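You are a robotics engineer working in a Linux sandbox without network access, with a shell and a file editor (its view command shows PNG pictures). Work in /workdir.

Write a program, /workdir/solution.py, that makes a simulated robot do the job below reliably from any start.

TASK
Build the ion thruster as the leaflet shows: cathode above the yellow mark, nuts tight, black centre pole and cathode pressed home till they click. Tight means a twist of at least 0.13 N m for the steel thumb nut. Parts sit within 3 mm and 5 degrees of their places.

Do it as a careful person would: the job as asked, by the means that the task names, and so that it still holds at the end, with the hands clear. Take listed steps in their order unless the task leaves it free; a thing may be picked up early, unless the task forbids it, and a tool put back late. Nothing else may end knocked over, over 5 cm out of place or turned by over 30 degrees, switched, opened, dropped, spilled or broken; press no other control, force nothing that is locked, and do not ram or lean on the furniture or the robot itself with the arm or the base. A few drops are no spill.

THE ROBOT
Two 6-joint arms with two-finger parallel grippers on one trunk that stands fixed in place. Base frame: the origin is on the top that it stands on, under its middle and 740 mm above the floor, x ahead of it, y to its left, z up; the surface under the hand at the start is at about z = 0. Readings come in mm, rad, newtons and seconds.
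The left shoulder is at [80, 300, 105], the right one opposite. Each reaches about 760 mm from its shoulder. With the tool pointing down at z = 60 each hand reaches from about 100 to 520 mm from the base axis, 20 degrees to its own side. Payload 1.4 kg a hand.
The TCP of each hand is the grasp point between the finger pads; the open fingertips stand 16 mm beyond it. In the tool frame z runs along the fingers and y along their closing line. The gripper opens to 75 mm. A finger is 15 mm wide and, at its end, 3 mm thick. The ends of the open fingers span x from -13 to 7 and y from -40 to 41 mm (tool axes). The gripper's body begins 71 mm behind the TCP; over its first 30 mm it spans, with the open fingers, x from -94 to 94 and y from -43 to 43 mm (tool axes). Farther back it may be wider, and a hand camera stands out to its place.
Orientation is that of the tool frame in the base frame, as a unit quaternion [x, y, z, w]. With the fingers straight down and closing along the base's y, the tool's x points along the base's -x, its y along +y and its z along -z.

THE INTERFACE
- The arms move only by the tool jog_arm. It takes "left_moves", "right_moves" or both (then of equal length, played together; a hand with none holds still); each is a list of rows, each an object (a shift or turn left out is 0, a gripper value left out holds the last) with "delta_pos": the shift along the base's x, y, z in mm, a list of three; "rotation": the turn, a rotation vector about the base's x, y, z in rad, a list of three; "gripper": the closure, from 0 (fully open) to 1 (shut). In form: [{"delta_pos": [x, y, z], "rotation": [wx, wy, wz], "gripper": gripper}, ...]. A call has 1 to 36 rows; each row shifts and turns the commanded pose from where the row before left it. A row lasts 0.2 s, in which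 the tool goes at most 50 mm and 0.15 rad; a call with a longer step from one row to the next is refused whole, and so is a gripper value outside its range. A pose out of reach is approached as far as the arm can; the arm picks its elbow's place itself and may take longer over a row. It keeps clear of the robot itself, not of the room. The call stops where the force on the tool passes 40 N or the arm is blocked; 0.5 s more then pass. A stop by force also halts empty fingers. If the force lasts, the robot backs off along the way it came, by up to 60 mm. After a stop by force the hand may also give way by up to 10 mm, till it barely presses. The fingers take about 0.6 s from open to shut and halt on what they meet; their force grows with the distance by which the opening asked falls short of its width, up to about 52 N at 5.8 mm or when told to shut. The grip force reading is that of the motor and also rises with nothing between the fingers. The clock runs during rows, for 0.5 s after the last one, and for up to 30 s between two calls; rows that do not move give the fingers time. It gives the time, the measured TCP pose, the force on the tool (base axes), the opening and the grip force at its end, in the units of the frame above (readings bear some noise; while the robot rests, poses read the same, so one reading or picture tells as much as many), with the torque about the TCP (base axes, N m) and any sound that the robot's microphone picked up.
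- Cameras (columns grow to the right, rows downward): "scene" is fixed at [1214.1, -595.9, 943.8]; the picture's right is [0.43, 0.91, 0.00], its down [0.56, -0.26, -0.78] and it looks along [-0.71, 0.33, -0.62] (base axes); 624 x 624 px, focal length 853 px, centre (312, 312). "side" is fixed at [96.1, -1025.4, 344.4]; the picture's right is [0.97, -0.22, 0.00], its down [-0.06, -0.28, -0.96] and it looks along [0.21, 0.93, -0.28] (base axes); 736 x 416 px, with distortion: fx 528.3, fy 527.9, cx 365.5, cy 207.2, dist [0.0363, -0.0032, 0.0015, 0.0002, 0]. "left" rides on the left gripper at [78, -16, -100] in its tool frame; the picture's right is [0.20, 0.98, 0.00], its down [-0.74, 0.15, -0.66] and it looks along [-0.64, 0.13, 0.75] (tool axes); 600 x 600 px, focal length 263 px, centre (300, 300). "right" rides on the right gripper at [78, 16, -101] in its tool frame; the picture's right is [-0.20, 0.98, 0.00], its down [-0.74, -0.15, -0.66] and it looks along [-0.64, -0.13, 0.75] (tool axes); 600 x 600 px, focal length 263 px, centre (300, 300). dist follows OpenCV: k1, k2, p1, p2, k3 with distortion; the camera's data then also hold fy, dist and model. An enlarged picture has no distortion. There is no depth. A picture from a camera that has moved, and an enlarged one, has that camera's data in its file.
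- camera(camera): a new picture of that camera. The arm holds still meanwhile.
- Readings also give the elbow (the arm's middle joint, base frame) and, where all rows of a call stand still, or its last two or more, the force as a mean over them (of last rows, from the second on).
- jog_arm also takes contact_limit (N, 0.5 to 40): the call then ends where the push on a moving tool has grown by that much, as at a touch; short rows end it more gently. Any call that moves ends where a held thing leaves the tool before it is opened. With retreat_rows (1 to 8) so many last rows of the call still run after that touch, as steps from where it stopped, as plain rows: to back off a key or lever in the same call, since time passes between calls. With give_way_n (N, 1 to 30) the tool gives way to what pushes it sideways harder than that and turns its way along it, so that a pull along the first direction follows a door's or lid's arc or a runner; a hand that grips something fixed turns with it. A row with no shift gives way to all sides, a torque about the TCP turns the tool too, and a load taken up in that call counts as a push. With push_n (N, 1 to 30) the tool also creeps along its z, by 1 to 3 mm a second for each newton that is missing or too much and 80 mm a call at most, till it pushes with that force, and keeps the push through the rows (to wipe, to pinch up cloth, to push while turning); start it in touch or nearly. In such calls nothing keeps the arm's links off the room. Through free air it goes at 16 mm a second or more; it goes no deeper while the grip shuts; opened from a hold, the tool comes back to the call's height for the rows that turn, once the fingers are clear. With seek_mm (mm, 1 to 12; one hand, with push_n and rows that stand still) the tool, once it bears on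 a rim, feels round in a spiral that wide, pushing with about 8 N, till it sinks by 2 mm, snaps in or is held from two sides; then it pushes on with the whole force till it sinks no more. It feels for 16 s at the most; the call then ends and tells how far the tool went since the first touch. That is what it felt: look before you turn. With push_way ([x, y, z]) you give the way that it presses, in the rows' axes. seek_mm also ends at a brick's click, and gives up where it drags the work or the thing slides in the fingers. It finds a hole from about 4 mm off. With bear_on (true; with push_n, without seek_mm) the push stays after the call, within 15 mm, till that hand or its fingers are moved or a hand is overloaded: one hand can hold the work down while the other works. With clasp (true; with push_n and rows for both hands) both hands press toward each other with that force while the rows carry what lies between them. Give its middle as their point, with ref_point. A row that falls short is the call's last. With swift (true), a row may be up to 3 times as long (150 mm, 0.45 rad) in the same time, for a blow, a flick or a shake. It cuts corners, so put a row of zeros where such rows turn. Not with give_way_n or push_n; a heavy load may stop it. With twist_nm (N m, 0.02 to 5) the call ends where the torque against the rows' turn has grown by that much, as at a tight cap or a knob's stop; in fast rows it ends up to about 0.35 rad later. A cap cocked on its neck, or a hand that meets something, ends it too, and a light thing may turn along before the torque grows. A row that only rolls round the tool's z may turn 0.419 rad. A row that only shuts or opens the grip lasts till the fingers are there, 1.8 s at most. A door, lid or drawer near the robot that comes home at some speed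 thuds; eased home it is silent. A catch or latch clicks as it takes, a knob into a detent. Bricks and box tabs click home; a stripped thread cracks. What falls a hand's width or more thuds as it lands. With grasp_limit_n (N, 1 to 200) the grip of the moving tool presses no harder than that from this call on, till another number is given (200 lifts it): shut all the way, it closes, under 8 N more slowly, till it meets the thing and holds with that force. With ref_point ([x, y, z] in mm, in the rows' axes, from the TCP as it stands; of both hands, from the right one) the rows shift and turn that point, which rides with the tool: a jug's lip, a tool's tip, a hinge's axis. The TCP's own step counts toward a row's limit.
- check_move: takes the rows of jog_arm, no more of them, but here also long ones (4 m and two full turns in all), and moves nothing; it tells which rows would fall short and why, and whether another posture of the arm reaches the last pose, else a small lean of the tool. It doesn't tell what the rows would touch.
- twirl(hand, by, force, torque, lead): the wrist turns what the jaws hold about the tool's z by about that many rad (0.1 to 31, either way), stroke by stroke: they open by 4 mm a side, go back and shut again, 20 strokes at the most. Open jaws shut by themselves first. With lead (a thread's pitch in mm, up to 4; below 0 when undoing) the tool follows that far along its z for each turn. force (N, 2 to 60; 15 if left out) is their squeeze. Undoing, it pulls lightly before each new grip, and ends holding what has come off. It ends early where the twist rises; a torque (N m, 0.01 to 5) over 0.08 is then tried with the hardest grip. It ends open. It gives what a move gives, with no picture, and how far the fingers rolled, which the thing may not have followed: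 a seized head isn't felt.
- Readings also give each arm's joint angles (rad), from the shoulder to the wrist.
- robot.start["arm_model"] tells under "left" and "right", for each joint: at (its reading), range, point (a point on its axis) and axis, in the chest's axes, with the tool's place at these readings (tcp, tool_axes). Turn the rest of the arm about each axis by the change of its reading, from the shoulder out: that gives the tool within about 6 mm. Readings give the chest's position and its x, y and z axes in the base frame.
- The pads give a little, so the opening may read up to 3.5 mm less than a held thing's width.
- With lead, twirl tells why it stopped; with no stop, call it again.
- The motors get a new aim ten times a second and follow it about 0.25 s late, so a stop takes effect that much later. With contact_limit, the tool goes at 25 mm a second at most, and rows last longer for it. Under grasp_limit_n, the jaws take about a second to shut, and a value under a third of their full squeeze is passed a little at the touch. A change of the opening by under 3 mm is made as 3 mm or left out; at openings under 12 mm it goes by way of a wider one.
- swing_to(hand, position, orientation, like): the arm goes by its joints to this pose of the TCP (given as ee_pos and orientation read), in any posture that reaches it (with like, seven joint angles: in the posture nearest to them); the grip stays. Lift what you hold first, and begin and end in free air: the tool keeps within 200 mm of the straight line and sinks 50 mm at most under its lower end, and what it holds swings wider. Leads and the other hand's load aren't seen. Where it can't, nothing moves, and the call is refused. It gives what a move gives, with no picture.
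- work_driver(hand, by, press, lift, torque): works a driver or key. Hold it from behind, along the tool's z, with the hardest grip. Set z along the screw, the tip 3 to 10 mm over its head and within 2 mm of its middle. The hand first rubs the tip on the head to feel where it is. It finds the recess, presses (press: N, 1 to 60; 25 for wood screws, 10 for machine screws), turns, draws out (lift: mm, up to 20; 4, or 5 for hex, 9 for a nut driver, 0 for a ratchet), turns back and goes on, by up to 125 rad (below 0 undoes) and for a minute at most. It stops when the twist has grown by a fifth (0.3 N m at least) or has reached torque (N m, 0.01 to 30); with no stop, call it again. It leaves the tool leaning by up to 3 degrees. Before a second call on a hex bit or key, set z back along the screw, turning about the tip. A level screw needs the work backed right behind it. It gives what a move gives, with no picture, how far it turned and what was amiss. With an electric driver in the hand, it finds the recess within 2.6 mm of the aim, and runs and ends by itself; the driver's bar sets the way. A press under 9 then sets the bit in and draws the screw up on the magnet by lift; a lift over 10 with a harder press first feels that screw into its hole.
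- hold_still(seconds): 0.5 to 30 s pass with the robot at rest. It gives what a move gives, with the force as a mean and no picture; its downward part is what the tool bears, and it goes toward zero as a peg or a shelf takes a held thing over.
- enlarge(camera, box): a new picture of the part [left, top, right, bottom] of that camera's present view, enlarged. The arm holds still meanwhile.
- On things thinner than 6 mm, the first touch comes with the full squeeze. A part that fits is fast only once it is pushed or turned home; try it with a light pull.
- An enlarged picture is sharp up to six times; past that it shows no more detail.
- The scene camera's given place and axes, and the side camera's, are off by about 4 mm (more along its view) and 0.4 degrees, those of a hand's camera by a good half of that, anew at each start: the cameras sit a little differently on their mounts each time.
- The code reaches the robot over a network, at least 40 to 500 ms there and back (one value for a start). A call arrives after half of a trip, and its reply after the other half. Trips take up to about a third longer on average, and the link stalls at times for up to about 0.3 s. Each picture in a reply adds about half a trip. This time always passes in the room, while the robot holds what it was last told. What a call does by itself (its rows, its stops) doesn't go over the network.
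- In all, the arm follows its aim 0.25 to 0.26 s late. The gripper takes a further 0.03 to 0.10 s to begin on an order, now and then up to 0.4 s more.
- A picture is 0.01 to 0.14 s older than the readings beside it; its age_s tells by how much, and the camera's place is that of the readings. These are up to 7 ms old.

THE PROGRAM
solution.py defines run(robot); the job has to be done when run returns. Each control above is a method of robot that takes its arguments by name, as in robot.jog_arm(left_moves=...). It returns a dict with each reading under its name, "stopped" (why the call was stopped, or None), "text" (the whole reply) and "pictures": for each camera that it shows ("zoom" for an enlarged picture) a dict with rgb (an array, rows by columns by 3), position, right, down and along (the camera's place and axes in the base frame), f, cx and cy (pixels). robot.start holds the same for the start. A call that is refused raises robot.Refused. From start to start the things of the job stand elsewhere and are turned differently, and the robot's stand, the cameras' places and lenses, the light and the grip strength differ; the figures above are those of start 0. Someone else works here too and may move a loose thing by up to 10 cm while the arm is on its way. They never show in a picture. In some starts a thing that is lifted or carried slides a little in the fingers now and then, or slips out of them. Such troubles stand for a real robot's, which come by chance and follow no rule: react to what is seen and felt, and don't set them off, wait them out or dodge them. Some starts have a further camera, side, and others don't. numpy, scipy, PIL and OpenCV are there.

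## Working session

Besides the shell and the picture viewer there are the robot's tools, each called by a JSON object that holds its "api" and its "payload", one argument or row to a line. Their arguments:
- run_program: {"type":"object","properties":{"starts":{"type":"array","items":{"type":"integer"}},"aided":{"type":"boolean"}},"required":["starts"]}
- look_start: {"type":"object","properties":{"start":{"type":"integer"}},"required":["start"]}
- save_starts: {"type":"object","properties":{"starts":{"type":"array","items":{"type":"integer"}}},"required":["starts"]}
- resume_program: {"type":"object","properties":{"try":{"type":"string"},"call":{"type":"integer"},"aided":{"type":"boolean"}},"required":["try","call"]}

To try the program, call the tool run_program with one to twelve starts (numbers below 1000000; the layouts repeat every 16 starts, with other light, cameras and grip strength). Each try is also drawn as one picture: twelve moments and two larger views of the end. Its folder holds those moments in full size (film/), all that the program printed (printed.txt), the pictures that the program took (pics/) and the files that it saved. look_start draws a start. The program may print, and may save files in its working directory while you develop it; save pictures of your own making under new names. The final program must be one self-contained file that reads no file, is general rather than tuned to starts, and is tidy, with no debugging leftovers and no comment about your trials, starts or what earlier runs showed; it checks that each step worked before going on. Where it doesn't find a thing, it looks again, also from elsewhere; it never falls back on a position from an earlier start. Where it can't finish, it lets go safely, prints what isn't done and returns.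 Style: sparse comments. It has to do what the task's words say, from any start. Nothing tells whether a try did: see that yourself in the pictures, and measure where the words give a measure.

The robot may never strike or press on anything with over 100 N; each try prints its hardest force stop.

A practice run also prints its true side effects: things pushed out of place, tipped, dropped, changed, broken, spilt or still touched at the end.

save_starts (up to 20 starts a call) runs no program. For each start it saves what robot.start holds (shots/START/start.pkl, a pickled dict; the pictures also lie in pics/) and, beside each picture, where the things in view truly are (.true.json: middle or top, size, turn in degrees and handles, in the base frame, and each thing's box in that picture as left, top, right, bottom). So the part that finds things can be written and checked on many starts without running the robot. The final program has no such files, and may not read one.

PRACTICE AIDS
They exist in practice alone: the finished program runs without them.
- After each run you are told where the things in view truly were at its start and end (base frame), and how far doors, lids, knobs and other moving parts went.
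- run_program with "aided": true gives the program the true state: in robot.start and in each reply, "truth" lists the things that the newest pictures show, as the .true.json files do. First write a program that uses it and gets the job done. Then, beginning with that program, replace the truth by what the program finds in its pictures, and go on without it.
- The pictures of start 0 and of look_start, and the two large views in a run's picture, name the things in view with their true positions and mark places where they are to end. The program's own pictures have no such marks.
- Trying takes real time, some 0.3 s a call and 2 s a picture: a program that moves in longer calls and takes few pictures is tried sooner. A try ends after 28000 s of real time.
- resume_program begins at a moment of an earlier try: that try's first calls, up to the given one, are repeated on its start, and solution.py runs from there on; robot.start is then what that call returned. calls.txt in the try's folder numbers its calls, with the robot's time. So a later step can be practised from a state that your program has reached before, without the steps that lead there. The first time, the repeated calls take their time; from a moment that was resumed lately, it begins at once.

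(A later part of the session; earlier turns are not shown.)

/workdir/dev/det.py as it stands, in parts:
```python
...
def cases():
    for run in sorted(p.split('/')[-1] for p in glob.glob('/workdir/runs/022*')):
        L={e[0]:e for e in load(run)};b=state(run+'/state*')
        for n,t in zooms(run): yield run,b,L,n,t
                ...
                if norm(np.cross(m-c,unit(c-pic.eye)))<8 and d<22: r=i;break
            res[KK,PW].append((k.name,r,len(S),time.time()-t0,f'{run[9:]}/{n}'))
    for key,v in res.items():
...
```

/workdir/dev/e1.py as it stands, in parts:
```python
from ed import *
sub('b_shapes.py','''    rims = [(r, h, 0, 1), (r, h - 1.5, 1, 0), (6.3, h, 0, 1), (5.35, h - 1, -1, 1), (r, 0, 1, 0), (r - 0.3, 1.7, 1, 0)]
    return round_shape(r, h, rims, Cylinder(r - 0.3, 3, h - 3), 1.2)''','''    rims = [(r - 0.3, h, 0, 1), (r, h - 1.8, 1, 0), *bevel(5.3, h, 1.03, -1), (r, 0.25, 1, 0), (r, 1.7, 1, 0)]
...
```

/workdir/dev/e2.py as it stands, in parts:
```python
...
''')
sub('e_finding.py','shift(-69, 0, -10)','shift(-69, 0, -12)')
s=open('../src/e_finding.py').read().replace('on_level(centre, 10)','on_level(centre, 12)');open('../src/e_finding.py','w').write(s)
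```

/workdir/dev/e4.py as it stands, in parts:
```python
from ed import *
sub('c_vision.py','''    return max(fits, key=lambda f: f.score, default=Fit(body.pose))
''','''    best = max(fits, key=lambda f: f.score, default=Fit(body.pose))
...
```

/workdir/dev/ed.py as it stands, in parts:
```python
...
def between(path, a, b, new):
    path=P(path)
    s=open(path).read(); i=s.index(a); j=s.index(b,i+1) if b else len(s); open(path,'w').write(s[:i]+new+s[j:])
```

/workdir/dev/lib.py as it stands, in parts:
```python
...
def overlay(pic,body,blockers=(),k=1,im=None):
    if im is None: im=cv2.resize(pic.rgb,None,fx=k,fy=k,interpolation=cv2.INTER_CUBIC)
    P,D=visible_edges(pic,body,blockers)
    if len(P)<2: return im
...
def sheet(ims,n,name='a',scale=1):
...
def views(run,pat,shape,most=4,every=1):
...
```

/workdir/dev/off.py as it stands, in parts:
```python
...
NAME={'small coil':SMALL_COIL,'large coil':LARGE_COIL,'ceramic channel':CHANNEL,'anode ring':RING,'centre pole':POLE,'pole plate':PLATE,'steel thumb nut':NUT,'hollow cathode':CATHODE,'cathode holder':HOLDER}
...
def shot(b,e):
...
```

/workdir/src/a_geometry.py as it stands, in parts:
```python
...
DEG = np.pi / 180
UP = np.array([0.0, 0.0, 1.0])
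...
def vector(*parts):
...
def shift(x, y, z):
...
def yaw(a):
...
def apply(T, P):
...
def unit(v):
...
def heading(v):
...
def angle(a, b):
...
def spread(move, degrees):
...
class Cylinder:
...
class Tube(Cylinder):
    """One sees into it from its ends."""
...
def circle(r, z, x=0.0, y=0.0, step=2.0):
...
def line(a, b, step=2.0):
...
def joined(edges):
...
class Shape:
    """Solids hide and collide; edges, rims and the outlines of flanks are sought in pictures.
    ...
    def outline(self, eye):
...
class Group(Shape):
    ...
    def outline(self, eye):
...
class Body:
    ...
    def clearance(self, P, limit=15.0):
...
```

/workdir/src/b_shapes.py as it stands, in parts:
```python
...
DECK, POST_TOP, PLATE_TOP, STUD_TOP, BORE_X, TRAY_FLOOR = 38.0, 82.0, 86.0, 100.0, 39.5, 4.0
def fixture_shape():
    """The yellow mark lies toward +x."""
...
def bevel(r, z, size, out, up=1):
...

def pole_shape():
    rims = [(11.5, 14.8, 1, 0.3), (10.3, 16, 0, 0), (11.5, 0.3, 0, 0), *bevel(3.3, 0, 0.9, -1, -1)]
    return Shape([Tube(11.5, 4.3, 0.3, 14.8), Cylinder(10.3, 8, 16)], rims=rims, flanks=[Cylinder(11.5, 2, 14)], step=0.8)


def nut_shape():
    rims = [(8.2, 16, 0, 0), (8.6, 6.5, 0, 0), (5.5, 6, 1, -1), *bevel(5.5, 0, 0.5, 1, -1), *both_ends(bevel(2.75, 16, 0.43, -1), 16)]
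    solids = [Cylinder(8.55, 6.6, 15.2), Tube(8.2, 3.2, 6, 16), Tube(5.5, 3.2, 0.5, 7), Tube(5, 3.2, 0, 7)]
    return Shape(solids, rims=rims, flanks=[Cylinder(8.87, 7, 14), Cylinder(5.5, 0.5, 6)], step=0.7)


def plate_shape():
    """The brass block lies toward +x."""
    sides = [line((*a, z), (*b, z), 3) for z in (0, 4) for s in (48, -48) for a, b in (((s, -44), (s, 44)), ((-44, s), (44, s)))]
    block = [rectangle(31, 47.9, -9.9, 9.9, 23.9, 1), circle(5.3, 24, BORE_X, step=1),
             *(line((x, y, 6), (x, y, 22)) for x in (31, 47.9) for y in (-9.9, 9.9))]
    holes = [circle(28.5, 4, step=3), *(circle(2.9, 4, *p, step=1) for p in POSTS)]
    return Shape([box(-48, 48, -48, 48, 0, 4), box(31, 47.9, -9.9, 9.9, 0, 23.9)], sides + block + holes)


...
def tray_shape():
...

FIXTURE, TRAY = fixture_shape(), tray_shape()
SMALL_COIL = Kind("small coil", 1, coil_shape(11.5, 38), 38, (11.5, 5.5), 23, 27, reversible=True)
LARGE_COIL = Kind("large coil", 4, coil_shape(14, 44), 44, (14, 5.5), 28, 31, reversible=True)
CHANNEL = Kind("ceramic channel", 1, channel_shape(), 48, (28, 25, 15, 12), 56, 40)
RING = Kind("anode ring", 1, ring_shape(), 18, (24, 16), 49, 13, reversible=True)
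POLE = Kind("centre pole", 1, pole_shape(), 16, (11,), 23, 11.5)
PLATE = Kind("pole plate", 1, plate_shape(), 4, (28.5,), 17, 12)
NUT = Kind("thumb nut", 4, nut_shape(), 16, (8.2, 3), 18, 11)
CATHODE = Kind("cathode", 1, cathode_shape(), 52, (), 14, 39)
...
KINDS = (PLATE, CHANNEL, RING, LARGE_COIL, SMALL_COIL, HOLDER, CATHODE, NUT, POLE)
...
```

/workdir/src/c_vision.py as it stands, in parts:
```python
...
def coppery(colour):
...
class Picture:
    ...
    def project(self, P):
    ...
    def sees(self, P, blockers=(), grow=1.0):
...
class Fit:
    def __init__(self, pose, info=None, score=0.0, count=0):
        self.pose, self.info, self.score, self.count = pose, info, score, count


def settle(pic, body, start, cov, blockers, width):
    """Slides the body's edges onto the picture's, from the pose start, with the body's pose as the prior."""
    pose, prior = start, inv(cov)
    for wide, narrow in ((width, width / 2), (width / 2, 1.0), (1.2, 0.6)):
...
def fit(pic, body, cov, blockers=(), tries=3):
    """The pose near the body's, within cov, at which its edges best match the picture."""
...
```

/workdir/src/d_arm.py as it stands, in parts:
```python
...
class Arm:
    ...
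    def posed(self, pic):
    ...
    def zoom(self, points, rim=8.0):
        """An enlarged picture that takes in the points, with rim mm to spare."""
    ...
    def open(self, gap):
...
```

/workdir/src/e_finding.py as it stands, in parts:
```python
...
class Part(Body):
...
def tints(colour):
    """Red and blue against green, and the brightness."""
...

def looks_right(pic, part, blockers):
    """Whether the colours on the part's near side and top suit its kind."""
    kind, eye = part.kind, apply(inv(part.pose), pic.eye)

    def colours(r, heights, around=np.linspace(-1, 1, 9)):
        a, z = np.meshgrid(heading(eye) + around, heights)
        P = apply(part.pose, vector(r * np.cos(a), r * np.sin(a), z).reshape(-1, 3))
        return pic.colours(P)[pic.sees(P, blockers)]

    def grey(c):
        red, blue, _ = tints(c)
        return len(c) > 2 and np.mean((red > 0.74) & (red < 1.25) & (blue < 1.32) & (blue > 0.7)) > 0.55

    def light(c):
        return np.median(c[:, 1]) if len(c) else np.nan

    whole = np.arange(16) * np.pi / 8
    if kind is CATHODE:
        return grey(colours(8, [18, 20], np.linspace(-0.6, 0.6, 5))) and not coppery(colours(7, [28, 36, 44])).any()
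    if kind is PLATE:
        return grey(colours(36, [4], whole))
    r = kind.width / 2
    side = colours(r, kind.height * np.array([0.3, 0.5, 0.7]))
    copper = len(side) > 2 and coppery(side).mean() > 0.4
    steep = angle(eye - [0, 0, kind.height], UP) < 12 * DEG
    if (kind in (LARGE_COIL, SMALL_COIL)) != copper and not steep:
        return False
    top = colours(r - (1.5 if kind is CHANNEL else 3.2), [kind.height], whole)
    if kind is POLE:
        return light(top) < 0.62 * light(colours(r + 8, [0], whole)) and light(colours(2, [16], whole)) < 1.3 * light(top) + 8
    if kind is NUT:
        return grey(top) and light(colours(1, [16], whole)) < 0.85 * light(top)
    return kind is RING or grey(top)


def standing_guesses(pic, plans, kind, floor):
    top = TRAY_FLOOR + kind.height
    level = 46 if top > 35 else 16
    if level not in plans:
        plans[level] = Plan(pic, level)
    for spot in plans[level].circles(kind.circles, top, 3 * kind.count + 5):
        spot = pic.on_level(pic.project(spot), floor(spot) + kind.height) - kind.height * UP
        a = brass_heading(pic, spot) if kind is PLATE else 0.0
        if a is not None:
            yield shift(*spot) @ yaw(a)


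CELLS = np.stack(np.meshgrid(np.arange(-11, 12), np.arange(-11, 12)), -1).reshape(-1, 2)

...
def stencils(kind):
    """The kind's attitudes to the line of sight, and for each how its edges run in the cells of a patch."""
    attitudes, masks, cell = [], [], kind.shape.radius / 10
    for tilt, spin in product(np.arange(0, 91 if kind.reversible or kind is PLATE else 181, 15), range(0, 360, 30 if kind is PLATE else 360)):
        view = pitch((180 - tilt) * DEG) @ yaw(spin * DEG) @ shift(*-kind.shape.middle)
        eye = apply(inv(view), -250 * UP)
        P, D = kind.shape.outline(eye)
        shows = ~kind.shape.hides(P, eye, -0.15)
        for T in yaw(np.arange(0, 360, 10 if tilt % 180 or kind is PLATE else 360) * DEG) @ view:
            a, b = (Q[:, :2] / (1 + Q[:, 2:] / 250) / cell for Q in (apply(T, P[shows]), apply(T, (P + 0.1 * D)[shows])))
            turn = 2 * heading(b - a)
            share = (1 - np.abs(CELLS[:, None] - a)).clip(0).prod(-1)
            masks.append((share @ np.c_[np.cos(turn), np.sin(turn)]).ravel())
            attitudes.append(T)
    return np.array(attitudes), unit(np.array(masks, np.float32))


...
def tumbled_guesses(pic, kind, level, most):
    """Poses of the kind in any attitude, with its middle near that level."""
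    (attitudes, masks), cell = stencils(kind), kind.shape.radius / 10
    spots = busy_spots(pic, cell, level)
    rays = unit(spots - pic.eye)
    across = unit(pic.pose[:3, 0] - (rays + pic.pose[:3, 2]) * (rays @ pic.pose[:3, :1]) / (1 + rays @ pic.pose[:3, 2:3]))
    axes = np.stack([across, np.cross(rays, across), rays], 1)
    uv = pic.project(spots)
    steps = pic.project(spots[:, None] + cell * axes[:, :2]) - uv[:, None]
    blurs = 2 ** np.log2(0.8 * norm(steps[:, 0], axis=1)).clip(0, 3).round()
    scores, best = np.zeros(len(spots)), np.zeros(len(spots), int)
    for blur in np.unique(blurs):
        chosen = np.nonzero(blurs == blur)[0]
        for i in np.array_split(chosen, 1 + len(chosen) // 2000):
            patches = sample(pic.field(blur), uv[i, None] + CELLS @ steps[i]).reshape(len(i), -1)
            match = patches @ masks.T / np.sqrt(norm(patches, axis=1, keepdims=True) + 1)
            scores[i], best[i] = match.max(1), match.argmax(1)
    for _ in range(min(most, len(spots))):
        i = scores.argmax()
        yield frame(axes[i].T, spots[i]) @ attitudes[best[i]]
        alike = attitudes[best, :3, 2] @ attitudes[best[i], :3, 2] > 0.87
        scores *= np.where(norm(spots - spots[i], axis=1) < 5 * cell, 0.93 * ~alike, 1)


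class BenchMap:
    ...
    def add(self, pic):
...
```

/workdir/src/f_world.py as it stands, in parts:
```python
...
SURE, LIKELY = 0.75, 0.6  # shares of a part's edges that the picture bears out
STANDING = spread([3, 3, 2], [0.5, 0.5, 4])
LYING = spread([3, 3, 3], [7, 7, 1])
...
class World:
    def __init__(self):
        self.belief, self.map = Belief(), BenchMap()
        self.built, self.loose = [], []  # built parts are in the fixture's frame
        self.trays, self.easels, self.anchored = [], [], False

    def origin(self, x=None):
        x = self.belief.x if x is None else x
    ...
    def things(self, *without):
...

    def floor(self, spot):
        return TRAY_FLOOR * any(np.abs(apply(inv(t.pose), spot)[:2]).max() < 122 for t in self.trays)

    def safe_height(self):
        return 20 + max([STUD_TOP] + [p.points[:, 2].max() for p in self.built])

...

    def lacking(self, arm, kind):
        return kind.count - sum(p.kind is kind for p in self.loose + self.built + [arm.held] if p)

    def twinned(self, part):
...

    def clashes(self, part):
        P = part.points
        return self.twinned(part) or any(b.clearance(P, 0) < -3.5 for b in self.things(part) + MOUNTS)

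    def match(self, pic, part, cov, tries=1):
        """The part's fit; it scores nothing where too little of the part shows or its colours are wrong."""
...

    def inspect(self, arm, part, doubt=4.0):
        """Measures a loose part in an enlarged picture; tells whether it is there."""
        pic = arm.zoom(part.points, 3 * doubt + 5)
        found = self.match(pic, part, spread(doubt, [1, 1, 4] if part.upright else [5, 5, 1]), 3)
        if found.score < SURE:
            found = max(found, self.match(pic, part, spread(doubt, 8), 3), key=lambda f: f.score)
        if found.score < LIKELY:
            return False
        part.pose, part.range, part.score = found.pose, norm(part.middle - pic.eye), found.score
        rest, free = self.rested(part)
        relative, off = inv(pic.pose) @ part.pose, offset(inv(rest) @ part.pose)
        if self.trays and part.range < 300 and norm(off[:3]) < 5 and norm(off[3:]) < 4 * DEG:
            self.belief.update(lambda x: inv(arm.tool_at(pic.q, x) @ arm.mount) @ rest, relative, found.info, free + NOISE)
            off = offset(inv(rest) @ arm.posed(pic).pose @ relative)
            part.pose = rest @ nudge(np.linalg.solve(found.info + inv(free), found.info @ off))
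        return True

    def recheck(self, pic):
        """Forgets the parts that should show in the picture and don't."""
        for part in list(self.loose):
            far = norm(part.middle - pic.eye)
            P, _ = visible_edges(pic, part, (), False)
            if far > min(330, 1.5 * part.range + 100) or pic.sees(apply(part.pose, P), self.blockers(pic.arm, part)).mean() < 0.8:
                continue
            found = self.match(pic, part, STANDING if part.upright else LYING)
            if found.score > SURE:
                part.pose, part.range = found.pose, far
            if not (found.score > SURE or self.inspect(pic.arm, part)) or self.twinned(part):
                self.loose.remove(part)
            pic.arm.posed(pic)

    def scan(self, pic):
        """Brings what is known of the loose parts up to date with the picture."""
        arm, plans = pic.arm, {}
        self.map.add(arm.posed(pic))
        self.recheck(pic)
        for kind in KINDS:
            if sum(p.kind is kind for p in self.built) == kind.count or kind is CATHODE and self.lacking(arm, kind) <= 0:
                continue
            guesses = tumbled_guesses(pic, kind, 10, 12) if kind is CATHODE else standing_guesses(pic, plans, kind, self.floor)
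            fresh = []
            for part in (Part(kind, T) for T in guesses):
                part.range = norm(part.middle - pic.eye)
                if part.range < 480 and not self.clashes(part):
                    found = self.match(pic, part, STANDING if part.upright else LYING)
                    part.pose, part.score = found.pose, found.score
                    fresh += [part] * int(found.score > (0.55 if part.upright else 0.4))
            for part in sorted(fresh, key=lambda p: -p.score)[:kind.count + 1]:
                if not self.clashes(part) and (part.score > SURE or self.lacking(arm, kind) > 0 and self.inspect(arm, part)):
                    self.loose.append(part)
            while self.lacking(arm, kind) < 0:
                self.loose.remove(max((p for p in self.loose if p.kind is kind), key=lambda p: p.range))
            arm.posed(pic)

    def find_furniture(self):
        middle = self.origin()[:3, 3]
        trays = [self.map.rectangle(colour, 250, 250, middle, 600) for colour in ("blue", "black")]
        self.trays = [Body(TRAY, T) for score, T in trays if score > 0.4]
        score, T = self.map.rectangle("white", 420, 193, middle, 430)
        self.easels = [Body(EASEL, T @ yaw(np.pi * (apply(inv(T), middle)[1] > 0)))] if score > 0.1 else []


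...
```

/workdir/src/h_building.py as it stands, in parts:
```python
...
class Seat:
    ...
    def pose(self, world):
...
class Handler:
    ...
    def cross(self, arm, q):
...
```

View /workdir/pics/a.png

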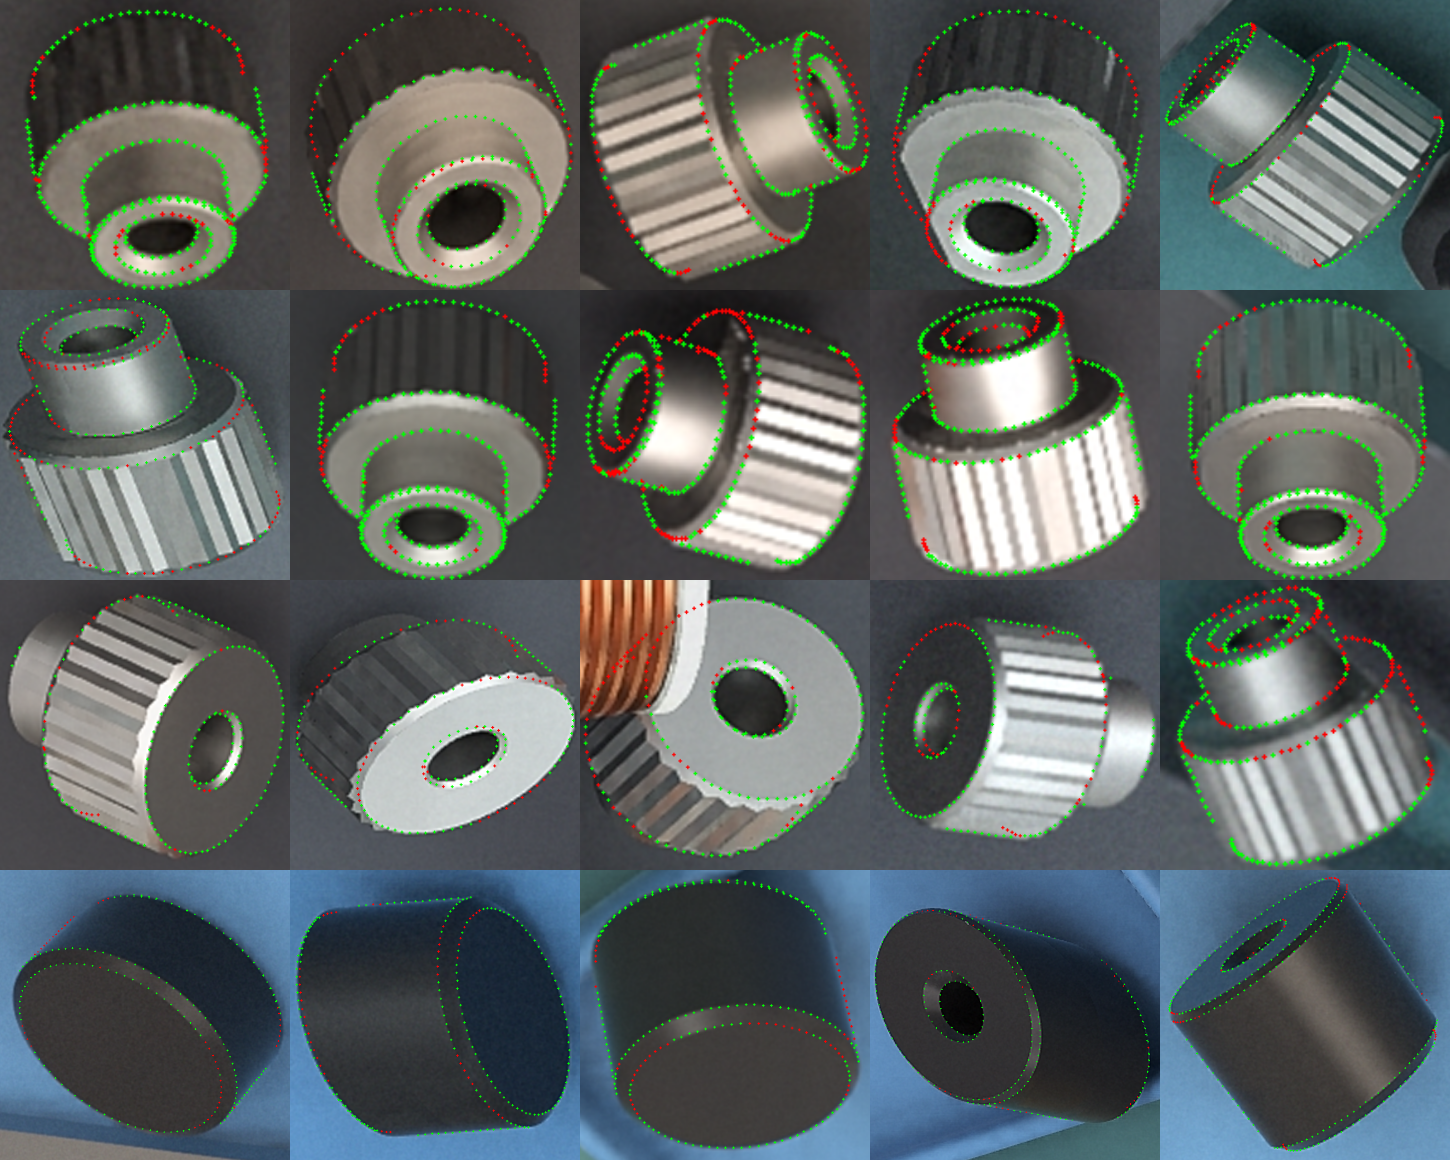

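```bash
cd /workdir && dev/e <<'EOF'
between('b_shapes','def pole_shape','def plate_shape','''def pole_shape():
    rims = [(11.5, 14.8, 1, 0.3), (10.3, 16, 0, 0), (11.5, 0.5, 1, -0.3), (11, 0, 0, -1), *bevel(3.2, 0, 1, -1, -1)]
    solids = [Tube(11.5, 4.4, 0.6, 14.8), Tube(11, 4.4, 0, 8), Cylinder(10.3, 8, 16)]
    return Shape(solids, rims=rims, flanks=[Cylinder(11.5, 2, 14)], step=0.8)


def nut_shape():
    rims = [(8.2, 16, 0, 0), (8.65, 6.55, 0, 0), (5.45, 5.7, 1, -1), (5.45, 0.1, 0, 0), *bevel(2.75, 16, 0.45, -1), *bevel(2.75, 0, 0.9, -1, -1)]
    solids = [Cylinder(8.55, 6.6, 15.2), Tube(8.2, 3.3, 5.8, 16), Tube(5.4, 3.8, 0.1, 7)]
    return Shape(solids, rims=rims, flanks=[Cylinder(8.9, 7, 14), Cylinder(5.45, 0.5, 5.6)], step=0.7)


''')
sub('b_shapes','FIXTURE, TRAY = fixture_shape(), tray_shape()\n','FIXTURE, TRAY = fixture_shape(), tray_shape()\nKNURL = [line(p, p + 8 * UP, KS) for p in circle(8.9, 7, step=2.5)[0]]\n'.replace('KS','2.0'))
sub('e_finding','P, D = kind.shape.outline(eye)\n        shows','P, D = joined([kind.shape.outline(eye)] + KNURL * (kind is NUT and 50 < tilt < 130))\n        shows')
between('e_finding','def looks_right','def standing_guesses','''def looks_right(pic, part, blockers):
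    """Whether the colours on the part's near side and near end suit its kind."""
    kind, eye = part.kind, apply(inv(part.pose), pic.eye)

    def colours(r, heights, around=np.arange(16) * np.pi / 8):
        a, z = np.meshgrid(heading(eye) + around, heights)
        P = apply(part.pose, vector(r * np.cos(a), r * np.sin(a), z).reshape(-1, 3))
        return pic.colours(P)[pic.sees(P, blockers)]

    def grey(c):
        red, blue, _ = tints(c)
        return len(c) > 2 and np.mean((red > 0.74) & (red < 1.25) & (blue < 1.32) & (blue > 0.7)) > 0.55

    def light(c):
        return np.median(c[:, 1]) if len(c) else np.nan

    if kind is PLATE:
        return grey(colours(36, [4]))
    r, end = kind.width / 2, kind.height * (eye[2] > 0)
    slant = np.arccos(abs(unit(eye - end * UP)[2]))
    side = colours(r, kind.height * np.array([0.3, 0.5, 0.7]), np.linspace(-1, 1, 9))
    if slant > 12 * DEG and (kind in (LARGE_COIL, SMALL_COIL)) != (len(side) > 2 and coppery(side).mean() > 0.4):
        return False
    face, middle = colours(r - (1.5 if kind is CHANNEL else 3.2), [end]), colours(1.5, [end])
    if kind is POLE and slant < 78 * DEG and (abs(light(middle) - light(face)) > 0.2 * light(face) + 2) != (end == 0):
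        return False
    if not part.upright or kind in (RING, CATHODE):  # bright metal mirrors what is beside it
        return True
    if kind is POLE:
        return light(face) < 0.7 * light(colours(r + 8, [0]))
    return grey(face) and (kind is not NUT or light(middle) < 0.85 * light(face))


''')
EOF
cd dev && cat > det2.py <<'EOF'
from det import *
import lib
def best_match(w,pic,part,doubt):
    found = w.match(pic, part, spread(doubt, [1, 1, 4] if part.upright else [5, 5, 1]), 3)
    if found.score < SURE: found = max(found, w.match(pic, part, spread(doubt, 8), 3), key=lambda f: f.score)
    return found
R=[];t0=time.time()
for run,b,L,n,t in cases():
    k=NAME[t['name']];w=b.world
    if sys.argv[1:] and k.name not in sys.argv[1:]: continue
    pic=shot(b,L[n-1]);c=np.array(t['centre']);w.loose=[p for p in w.loose if norm(p.middle-c)>20]
    if not pic.sees(c[None],w.things()).all(): continue
    G=[Part(k,T) for T in tumbled_guesses(pic,k,2+min(k.width,k.shape.hi[2])/2 if c[2]<40 else c[2],16)]
    for i,p in enumerate(G): f=w.match(pic,p,LYING);p.pose,p.score,p.i=f.pose,f.score,i
    G.sort(key=lambda p:-p.score);ok=[norm(np.cross(p.middle-c,unit(c-pic.eye)))<9 for p in G]
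    if not any(ok): R.append((k.name,f'{run[9:]}/{n}',t['tilt'],'none'));continue
    p=G[ok.index(True)];z=shot(b,L[n]);f=best_match(w,z,p,4);g=best_match(w,z,Part(k,f.pose@k.flip),4) if not k.reversible and k is not PLATE else Fit(0)
    f,g=sorted((f,g),key=lambda f:-f.score);tilt=angle(f.pose[:3,2],UP)/DEG;d=min(abs(tilt-t['tilt']),abs(180-tilt-t['tilt']) if k.reversible else 999)
    good=d<8 and norm(apply(f.pose,k.shape.middle)-c)<9;acc=p.score>.4 and f.score>.6 and f.score-g.score>.05
    R.append((k.name,f'{run[9:]}/{n}',t['tilt'],'ok' if good and acc else 'WRONG' if acc else 'weak' if good else 'bad',ok.index(True),p.i,*np.round([p.score,f.score,g.score,tilt],2).tolist()))
print(time.time()-t0,collections.Counter((r[0],r[3]) for r in R))
for r in R:
    if r[3]!='ok': print(*r)
pickle.dump(R,open('R.pkl','wb'))
EOF
python det2.py
```

```text
Traceback (most recent call last):
  File "/workdir/dev/det2.py", line 13, in <module>
    G=[Part(k,T) for T in tumbled_guesses(pic,k,2+min(k.width,k.shape.hi[2])/2 if c[2]<40 else c[2],16)]
                          ~~~~~~~~~~~~~~~^^^^^^^^^^^^^^^^^^^^^^^^^^^^^^^^^^^^^^^^^^^^^^^^^^^^^^^^^^^^^^
  File "/workdir/src/e_finding.py", line 155, in tumbled_guesses
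    (attitudes, masks), cell = stencils(kind), kind.shape.radius / 10
                               ~~~~~~~~^^^^^^
  File "/workdir/src/e_finding.py", line 133, in stencils
    P, D = joined([kind.shape.outline(eye)] + KNURL * (kind is NUT and 50 < tilt < 130))
                                              ~~~~~~^~~~~~~~~~~~~~~~~~~~~~~~~~~~~~~~~~~
TypeError: can't multiply sequence by non-int of type 'numpy.bool'
```

```bash
cd /workdir && dev/e <<'EOF'
sub('e_finding','product(np.arange(0, 91 if','product(range(0, 91 if')
EOF
cd dev; python det2.py
```

```text
102.72889351844788 Counter({('thumb nut', 'ok'): 31, ('large coil', 'ok'): 23, ('small coil', 'ok'): 12, ('anode ring', 'ok'): 8, ('cathode', 'ok'): 7, ('centre pole', 'ok'): 6, ('ceramic channel', 'ok'): 5, ('centre pole', 'bad'): 4, ('ceramic channel', 'weak'): 3, ('small coil', 'none'): 2, ('cathode', 'weak'): 2, ('cathode', 'none'): 2, ('large coil', 'none'): 2, ('ceramic channel', 'WRONG'): 1, ('thumb nut', 'bad'): 1, ('large coil', 'weak'): 1, ('large coil', 'bad'): 1, ('thumb nut', 'weak'): 1, ('ceramic channel', 'none'): 1, ('small coil', 'weak'): 1, ('ceramic channel', 'bad'): 1, ('anode ring', 'none'): 1, ('thumb nut', 'WRONG'): 1, ('large coil', 'WRONG'): 1})
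ceramic channel 0/214 90 WRONG 0 0 0.76 0.81 0.75 31.5
small coil 0/235 90 none
thumb nut 11/211 90 bad 3 11 0.71 0.0 0.0 93.05
large coil 11/249 90 weak 4 4 0.0 0.86 0.0 89.76
cathode 13/209 92 weak 9 1 0.0 0.87 0.34 92.65
large coil 13/216 90 bad 2 8 0.37 0.4 0.0 47.74
centre pole 14/213 90 bad 4 0 0.0 0.31 0.0 150.29
thumb nut 14/240 90 weak 2 2 0.73 0.58 0.48 83.06
centre pole 15/212 90 bad 1 14 0.4 0.39 0.0 110.37
ceramic channel 15/224 90 weak 7 6 0.34 0.74 0.39 90.02
cathode 15/228 93 none
ceramic channel 3/196 90 none
centre pole 3/206 90 bad 2 6 0.42 0.35 0.0 30.44
ceramic channel 3/229 90 weak 0 4 0.74 0.75 0.74 91.78
large coil 3/231 76 none
small coil 4/218 90 none
ceramic channel 5/217 77 weak 0 2 0.53 0.58 0.53 73.99
centre pole 5/230 90 bad 2 1 0.42 0.32 0.31 18.56
small coil 5/242 90 weak 0 1 0.55 0.47 0.0 89.63
ceramic channel 5/244 77 bad 0 7 0.89 0.87 0.84 76.77
cathode 8/184 92 weak 2 0 0.37 0.63 0.38 90.27
anode ring 8/191 90 none
thumb nut 8/208 0 WRONG 0 3 0.91 0.72 0.0 20.77
large coil 9/217 110 none
cathode 9/221 85 none
large coil 9/251 88 WRONG 0 0 0.43 0.61 0.0 92.51
```

```bash
cd /workdir/dev && cat > show.py <<'EOF'
from det import *
ims=[]
for run,b,L,n,t in cases():
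    if f'{run[9:]}/{n}' not in sys.argv[1:]: continue
    k=NAME[t['name']];w=b.world;pic=shot(b,L[n-1]);c=np.array(t['centre']);im=pic.rgb.copy()
    G=[Part(k,T) for T in tumbled_guesses(pic,k,2+min(k.width,k.shape.hi[2])/2 if c[2]<40 else c[2],16)]
    for p in [p for p in G if norm(p.middle-c)<20][:1]: overlay(pic,p,im=im)
    h=min(299,int(k.shape.radius*1.9*pic.f/norm(c-pic.eye)));uv=pic.project(c).astype(int).clip(h,600-h)
    im=cv2.resize(im[uv[1]-h:uv[1]+h,uv[0]-h:uv[0]+h],(250,250));cv2.putText(im,f"{run[9:]}/{n} t{t['tilt']} {k.name}",(2,14),0,.45,(255,255,0));ims.append(im)
sheet(ims,6)
EOF
python show.py 0/214 0/235 11/211 11/249 13/209 13/216 14/213 15/212 15/224 3/196 3/206 3/231 4/218 5/230 5/242 8/191 9/217 9/251
```

```text
(no output)
```

View /workdir/pics/a.png

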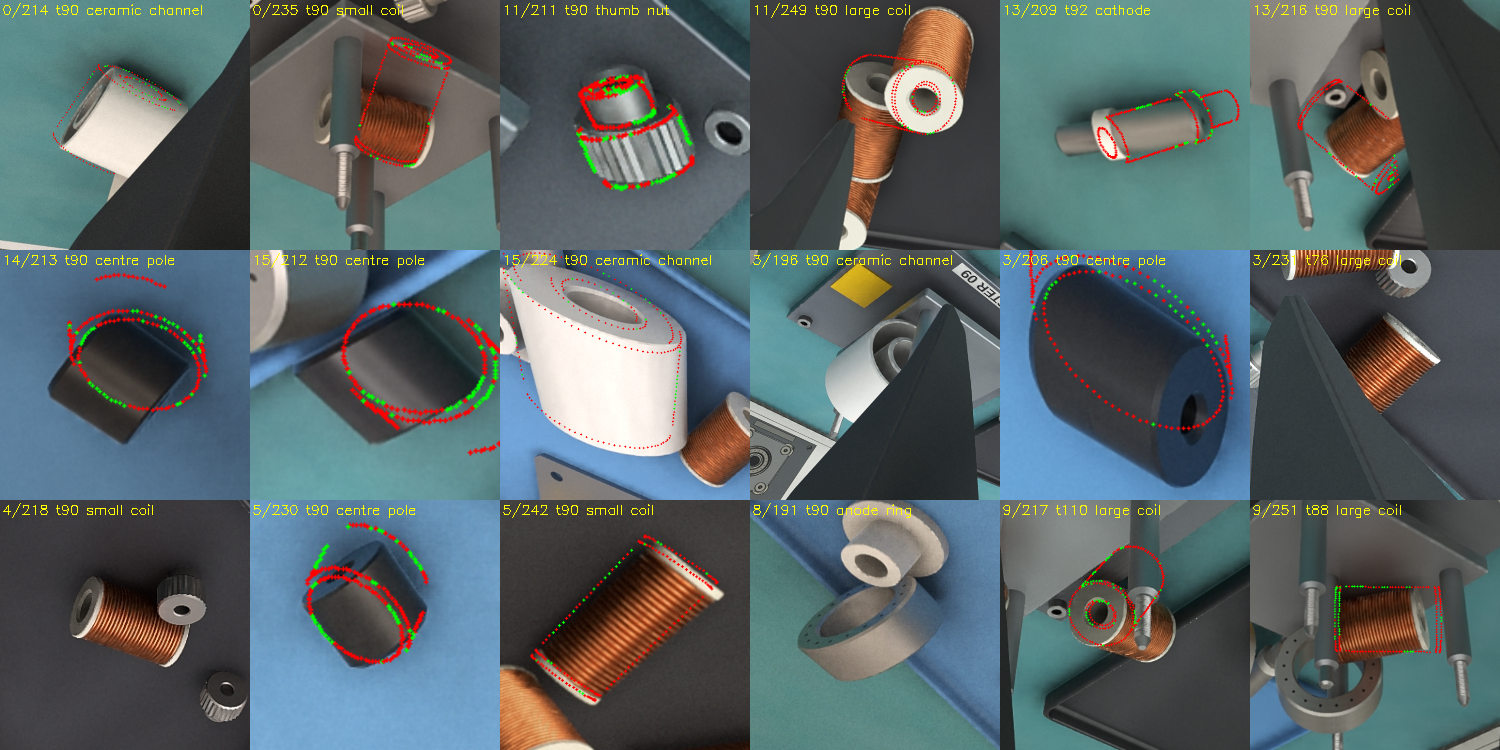

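```bash
cd /workdir && dev/e <<'EOF'
sub('e_finding','''            masks.append((share @ np.c_[np.cos(turn), np.sin(turn)]).ravel())
''','''            mask = share @ np.c_[np.cos(turn), np.sin(turn)] * kind.shape.step / cell
            masks.append((mask / norm(mask, axis=1, keepdims=True).clip(PAR[0])).ravel())
''')
sub('e_finding','''            match = patches @ masks.T / np.sqrt(norm(patches, axis=1, keepdims=True) + 1)
''','''            level = (axes[i, :, 2] @ attitudes[:, :3, 2].T) ** 2
            match = patches @ masks.T / (norm(patches, axis=1, keepdims=True) + 1) ** PAR[2] * (1 - PAR[1] * level * (1 - level))
''')
sub('e_finding','np.log2(0.8 * norm','np.log2(PAR[3] * norm')
sub('e_finding','CELLS = np.stack','PAR = [0.7, 0.6, 0.5, 0.8]\nCELLS = np.stack')
EOF
cd dev && cat > det3.py <<'EOF'
from det import *
C=[]
for run,b,L,n,t in cases():
    k=NAME[t['name']];pic=shot(b,L[n-1]);c=np.array(t['centre']);b.world.loose=[p for p in b.world.loose if norm(p.middle-c)>20]
    if pic.sees(c+np.r_[np.eye(3),-np.eye(3)]*k.width*.3,b.world.things()).all(): C.append((k,pic,c,t,f'{run[9:]}/{n}'))
for par in eval(sys.argv[1]):
    if par[0]!=PAR[0]: stencils.cache_clear()
    PAR[:]=par;v=[]
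    for k,pic,c,t,name in C:
        r=99
        for i,T in enumerate(tumbled_guesses(pic,k,2+min(k.width,k.shape.hi[2])/2 if c[2]<40 else c[2],20)):
            m=apply(T,k.shape.middle);tilt=angle(T[:3,2],UP)/DEG;d=min(abs(tilt-t['tilt']),abs(180-tilt-t['tilt']) if k.reversible or k in (POLE,CHANNEL) else 999)
            if norm(np.cross(m-c,unit(c-pic.eye)))<8 and d<22: r=i;break
        v.append((k.name[:9],name,r))
    print(par,[sum(x[2]<m for x in v) for m in (1,3,8,20,100)],[x for x in v if x[2]>7])
EOF
python det3.py "[(9,0,.5,.8),(.7,0,.5,.8),(.7,.6,.5,.8),(.7,.6,.5,1.2),(.7,.6,.25,1.2),(.7,.6,.8,1.2),(.7,.6,.5,1.8),(.4,.6,.5,1.2)]"
```

```text
(9, 0, 0.5, 0.8) [51, 79, 90, 96, 101] [('centre po', '14/213', 8), ('centre po', '15/212', 14), ('cathode', '15/228', 99), ('centre po', '3/206', 99), ('small coi', '4/218', 16), ('large coi', '4/229', 8), ('cathode', '4/233', 10), ('centre po', '5/230', 99), ('thumb nut', '5/261', 11), ('anode rin', '8/191', 99), ('cathode', '9/221', 99)]
(0.7, 0, 0.5, 0.8) [55, 88, 96, 99, 101] [('thumb nut', '0/241', 9), ('cathode', '15/228', 99), ('thumb nut', '5/261', 10), ('anode rin', '8/191', 16), ('cathode', '9/221', 99)]
(0.7, 0.6, 0.5, 0.8) [62, 94, 98, 99, 101] [('cathode', '15/228', 99), ('anode rin', '8/191', 9), ('cathode', '9/221', 99)]
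(0.7, 0.6, 0.5, 1.2) [59, 90, 96, 99, 101] [('cathode', '15/228', 99), ('thumb nut', '15/243', 10), ('thumb nut', '5/261', 10), ('anode rin', '8/191', 9), ('cathode', '9/221', 99)]
(0.7, 0.6, 0.25, 1.2) [61, 90, 95, 99, 101] [('cathode', '15/228', 99), ('thumb nut', '15/243', 11), ('thumb nut', '3/204', 8), ('thumb nut', '5/261', 11), ('anode rin', '8/191', 9), ('cathode', '9/221', 99)]
(0.7, 0.6, 0.8, 1.2) [55, 85, 97, 99, 101] [('cathode', '15/228', 99), ('thumb nut', '5/261', 9), ('anode rin', '8/191', 10), ('cathode', '9/221', 99)]
(0.7, 0.6, 0.5, 1.8) [52, 80, 89, 95, 101] [('thumb nut', '0/205', 12), ('thumb nut', '0/245', 99), ('thumb nut', '15/210', 99), ('cathode', '15/228', 99), ('thumb nut', '15/243', 12), ('thumb nut', '3/204', 17), ('thumb nut', '4/231', 99), ('thumb nut', '4/255', 99), ('thumb nut', '5/261', 15), ('anode rin', '8/191', 9), ('cathode', '9/221', 99), ('thumb nut', '9/255', 8)]
(0.4, 0.6, 0.5, 1.2) [59, 88, 96, 99, 101] [('cathode', '15/228', 99), ('thumb nut', '15/243', 15), ('thumb nut', '5/261', 10), ('anode rin', '8/191', 8), ('cathode', '9/221', 99)]
```

```bash
cd /workdir && dev/e <<'EOF'
sub('e_finding','PAR = [0.7, 0.6, 0.5, 0.8]\n','')
sub('e_finding','PAR[0]','0.7')
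sub('e_finding','PAR[3]','0.8')
sub('e_finding','''            level = (axes[i, :, 2] @ attitudes[:, :3, 2].T) ** 2
            match = patches @ masks.T / (norm(patches, axis=1, keepdims=True) + 1) ** PAR[2] * (1 - PAR[1] * level * (1 - level))
''','''            erect = (axes[i, :, 2] @ attitudes[:, :3, 2].T) ** 2  # most things stand or lie
            match = patches @ masks.T / np.sqrt(norm(patches, axis=1, keepdims=True) + 1) * (1 - 0.6 * erect * (1 - erect))
''')
sub('e_finding','''    if kind is POLE and slant < 78 * DEG and (abs(light(middle) - light(face)) > 0.2 * light(face) + 2) != (end == 0):
        return False
''','')
sub('e_finding','floor(spot) + kind.height)','floor(spot - (kind.height - 6) * UP) + kind.height)')
sub('c_vision','''        self.pose, self.info, self.score, self.count = pose, info, score, count
''','''        self.pose, self.info, self.score, self.count = pose, info, score, count

    @property
    def evidence(self):
        return self.count * max(0.0, self.score - 0.5)
''')
between('f_world','    def floor(self','    def safe_height','''    def floor(self, spots):
        """The height of the bench, a tray or the thruster beneath the spots."""
        tops = [(t.pose, 122, TRAY_FLOOR) for t in self.trays] + [(self.origin(), (83, 68), 12), (self.origin(), 49, DECK)]
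        tops += [(self.origin(), p.shape.hi[0], PLATE_TOP) for p in self.built if p.kind in (CHANNEL, PLATE)]
        return np.max([z * (np.abs(apply(inv(T), spots)[..., :2]) < size).all(-1) * (spots[..., 2] > z - 5) for T, size, z in tops], 0)

''')
sub('f_world','''        self.trays, self.easels, self.anchored = [], [], False
''','''        self.trays, self.easels, self.anchored = [], [], False
        self.astray = {}  # for a kind, where a part of it went missing
''')
sub('f_world','''    def lacking(self, arm, kind):
        return kind.count - sum(p.kind is kind for p in self.loose + self.built + [arm.held] if p)
''','''    def spare(self, kind):
        return [p for p in self.loose if p.kind is kind]

    def lacking(self, kind):
        return kind.count - sum(p.kind is kind for p in self.loose + self.built)

    def forget(self, part):
        self.astray[part.kind] = part.middle
        self.loose = [p for p in self.loose if p is not part]
''')
between('f_world','    def inspect(self','        part.pose, part.range, part.score = found.pose','''    def close_match(self, pic, part, doubt):
        if part.upright:
            erect = shift(*part.middle) @ yaw(heading(part.pose[:, 0])) @ shift(*-part.shape.middle)
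            found = self.match(pic, Part(part.kind, erect), spread(doubt, [1, 1, 4]), 3)
        else:
            found = self.match(pic, part, spread(doubt, [5, 5, 1]), 3)
        return found if found.score > SURE else max(found, self.match(pic, part, spread(doubt, 8), 3), key=lambda f: f.score)

    def inspect(self, arm, part, doubt=4.0):
        """Measures a loose part in an enlarged picture; tells whether it is there and, if it is new, which way round."""
        pic, kind = arm.zoom(part.points, 3 * doubt + 5), part.kind
        found = self.close_match(pic, part, doubt)
        if part not in self.loose and not kind.reversible:
            flipped = self.close_match(pic, Part(kind, found.pose @ kind.flip), doubt)
            other, found = sorted((found, flipped), key=lambda f: f.evidence)
            if other.evidence > 0.75 * found.evidence:
                return False
        if found.score < LIKELY:
            return False
''')
sub('f_world','''self.twinned(part):
                self.loose.remove(part)
''','''self.twinned(part):
                self.forget(part)
''')
between('f_world','    def scan(self','    def find_furniture','''    def adopt(self, pic, kind, guesses):
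        """Adds the guessed parts that the picture and then a close look bear out."""
        fresh = []
        for part in [Part(kind, T) for T in guesses]:
            if norm(part.middle - pic.eye) < 480 and not self.clashes(part, 7):
                found = self.match(pic, part, STANDING if part.pose[2, 2] == 1 else LYING)
                part.pose, part.score = found.pose, found.score
                fresh += [part] * int(found.score > (0.55 if part.upright else 0.42))
        for part in sorted(fresh, key=lambda p: -p.score)[:kind.count + 1]:
            if (part.score > SURE or self.lacking(kind) > 0) and not self.clashes(part, 7) and self.inspect(pic.arm, part):
                self.loose += [part] * (not self.clashes(part, 3.5))
        while self.lacking(kind) < 0:
            self.loose.remove(self.spare(kind)[0])
        pic.arm.posed(pic)

    def scan(self, pic):
        """Brings what is known of the loose parts up to date with the picture; of new ones, it finds those that stand."""
        plans = {}
        self.map.add(pic.arm.posed(pic))
        self.recheck(pic)
        for kind in KINDS:
            if kind.circles and (self.lacking(kind) or self.spare(kind)):
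                self.adopt(pic, kind, standing_guesses(pic, plans, kind, self.floor))

''')
sub('f_world','''    def clashes(self, part):
        P = part.points
        return self.twinned(part) or any(b.clearance(P, 0) < -3.5 for''','''    def clashes(self, part, depth):
        P = part.points
        return self.twinned(part) or any(b.clearance(P, 0) < -depth for''')
EOF
grep -n "last_seen\|\.range" src/*.py
```

```text
src/e_finding.py:6:        self.kind, self.score, self.range = kind, 0.0, np.inf
src/f_world.py:138:        part.pose, part.range, part.score = found.pose, norm(part.middle - pic.eye), found.score
src/f_world.py:141:        if self.trays and part.range < 300 and norm(off[:3]) < 5 and norm(off[3:]) < 4 * DEG:
src/f_world.py:152:            if far > min(330, 1.5 * part.range + 100) or pic.sees(apply(part.pose, P), self.blockers(pic.arm, part)).mean() < 0.8:
src/f_world.py:156:                part.pose, part.range = found.pose, far
src/h_building.py:34:        self.last_seen = {}
src/h_building.py:94:        near = self.last_seen.get(kind, world.origin()[:3, 3]) * [1, 1, 0]
src/h_building.py:219:            self.last_seen[part.kind] = part.middle
src/h_building.py:382:            self.last_seen[part.kind] = seat.pose(world)[:3, 3]
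src/h_building.py:441:                    self.last_seen[trouble.part.kind] = trouble.part.middle
```

```bash
cd /workdir && dev/e <<'EOF'
sub('c_vision','self.score - 0.5)','self.score - 0.58)')
sub('f_world','''        while self.lacking(kind) < 0:
            self.loose.remove(self.spare(kind)[0])
''','')
sub('f_world','if part not in self.loose and not kind.reversible:','if part not in self.loose and kind in (CHANNEL, POLE, NUT, CATHODE):')
EOF
cd dev && cat > det2.py <<'EOF'
from det import *
R=[];t0=time.time()
class Z:
    def __init__(s,arm,z,c): s.arm,s.z,s.c,s.n=arm,z,c,0
    def __getattr__(s,n): return getattr(s.arm,n)
    def zoom(s,P,rim): s.n+=1;return s.z
for run,b,L,n,t in cases():
    k=NAME[t['name']];w=b.world;w.astray={}
    if sys.argv[1:] and k.name not in sys.argv[1:]: continue
    pic=shot(b,L[n-1]);c=np.array(t['centre']);old=w.loose;w.loose=[p for p in old if norm(p.middle-c)>45 and not(p.kind is k and k.count==1)];x=w.belief.x,w.belief.P
    if pic.sees(c+np.r_[np.eye(3),-np.eye(3)]*k.width*.3,w.things()).all():
        pic.arm=Z(pic.arm,shot(b,L[n]),c);w.adopt(pic,k,tumbled_guesses(pic,k,2+min(k.width,k.shape.hi[2])/2 if c[2]<40 else c[2],12))
        new=[p for p in w.loose if p not in old and norm(p.middle-c)<25];res='none',
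        for p in new:
            tilt=angle(p.pose[:3,2],UP)/DEG;d=min(abs(tilt-t['tilt']),abs(180-tilt-t['tilt']) if k.reversible else 999)
            res='ok' if d<8 and norm(p.middle-c)<9 else 'WRONG',round(p.score,2),round(tilt)
        R.append((k.name,f'{run[9:]}/{n}',t['tilt'],*res,pic.arm.n))
    w.loose=old;w.belief.x,w.belief.P=x
print(time.time()-t0,collections.Counter((r[0],r[3]) for r in R))
for r in R:
    if r[3]!='ok': print(*r)
EOF
python det2.py
cat > flp.py <<'EOF'
from lib import *
for k in (POLE,CHANNEL,NUT):
    out=[]
    for run in glob.glob('/workdir/runs/021*'):
        for pic,T in views(run[14:],'inspect match '+k.name,k.shape,2):
            a=fit(pic,Body(k.shape,T),spread(2,2));b=fit(pic,Body(k.shape,T@k.flip),spread(4,5));out.append(b.evidence/(a.evidence+1e-9))
    print(k.name,np.sort(out))
EOF
python flp.py
```

```text
88.87111139297485 Counter({('thumb nut', 'ok'): 27, ('large coil', 'ok'): 19, ('small coil', 'ok'): 11, ('anode ring', 'ok'): 8, ('centre pole', 'ok'): 7, ('cathode', 'ok'): 7, ('ceramic channel', 'ok'): 6, ('cathode', 'none'): 4, ('ceramic channel', 'none'): 3, ('thumb nut', 'none'): 3, ('centre pole', 'none'): 3, ('large coil', 'none'): 2, ('small coil', 'none'): 1, ('thumb nut', 'WRONG'): 1})
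ceramic channel 0/214 90 none 0
thumb nut 0/245 90 none 5
thumb nut 11/211 90 none 5
cathode 13/209 92 none 2
large coil 13/240 90 none 1
centre pole 14/213 90 none 2
thumb nut 14/240 90 none 5
centre pole 15/212 90 none 0
ceramic channel 15/224 90 none 0
cathode 15/228 93 none 0
centre pole 3/206 90 none 0
ceramic channel 5/217 77 none 2
small coil 5/242 90 none 2
cathode 8/184 92 none 0
thumb nut 8/208 0 WRONG 0.8 0 2
cathode 9/221 85 none 0
large coil 9/251 88 none 1
centre pole [0. 0. 0. 0. 0. 0. 0. 0. 0. 0. 0. 0. 0. 0. 0. 0. 0. 0.]
ceramic channel [0.01 0.03 0.09 0.11 0.14 0.15 0.16 0.17 0.18 0.18 0.21 0.25 0.27 0.28 0.3  0.35 0.35 0.35 0.37 0.38 0.45 0.5 ]
thumb nut [0. 0. 0. 0. 0. 0. 0. 0. 0. 0. 0. 0. 0. 0. 0.]
```

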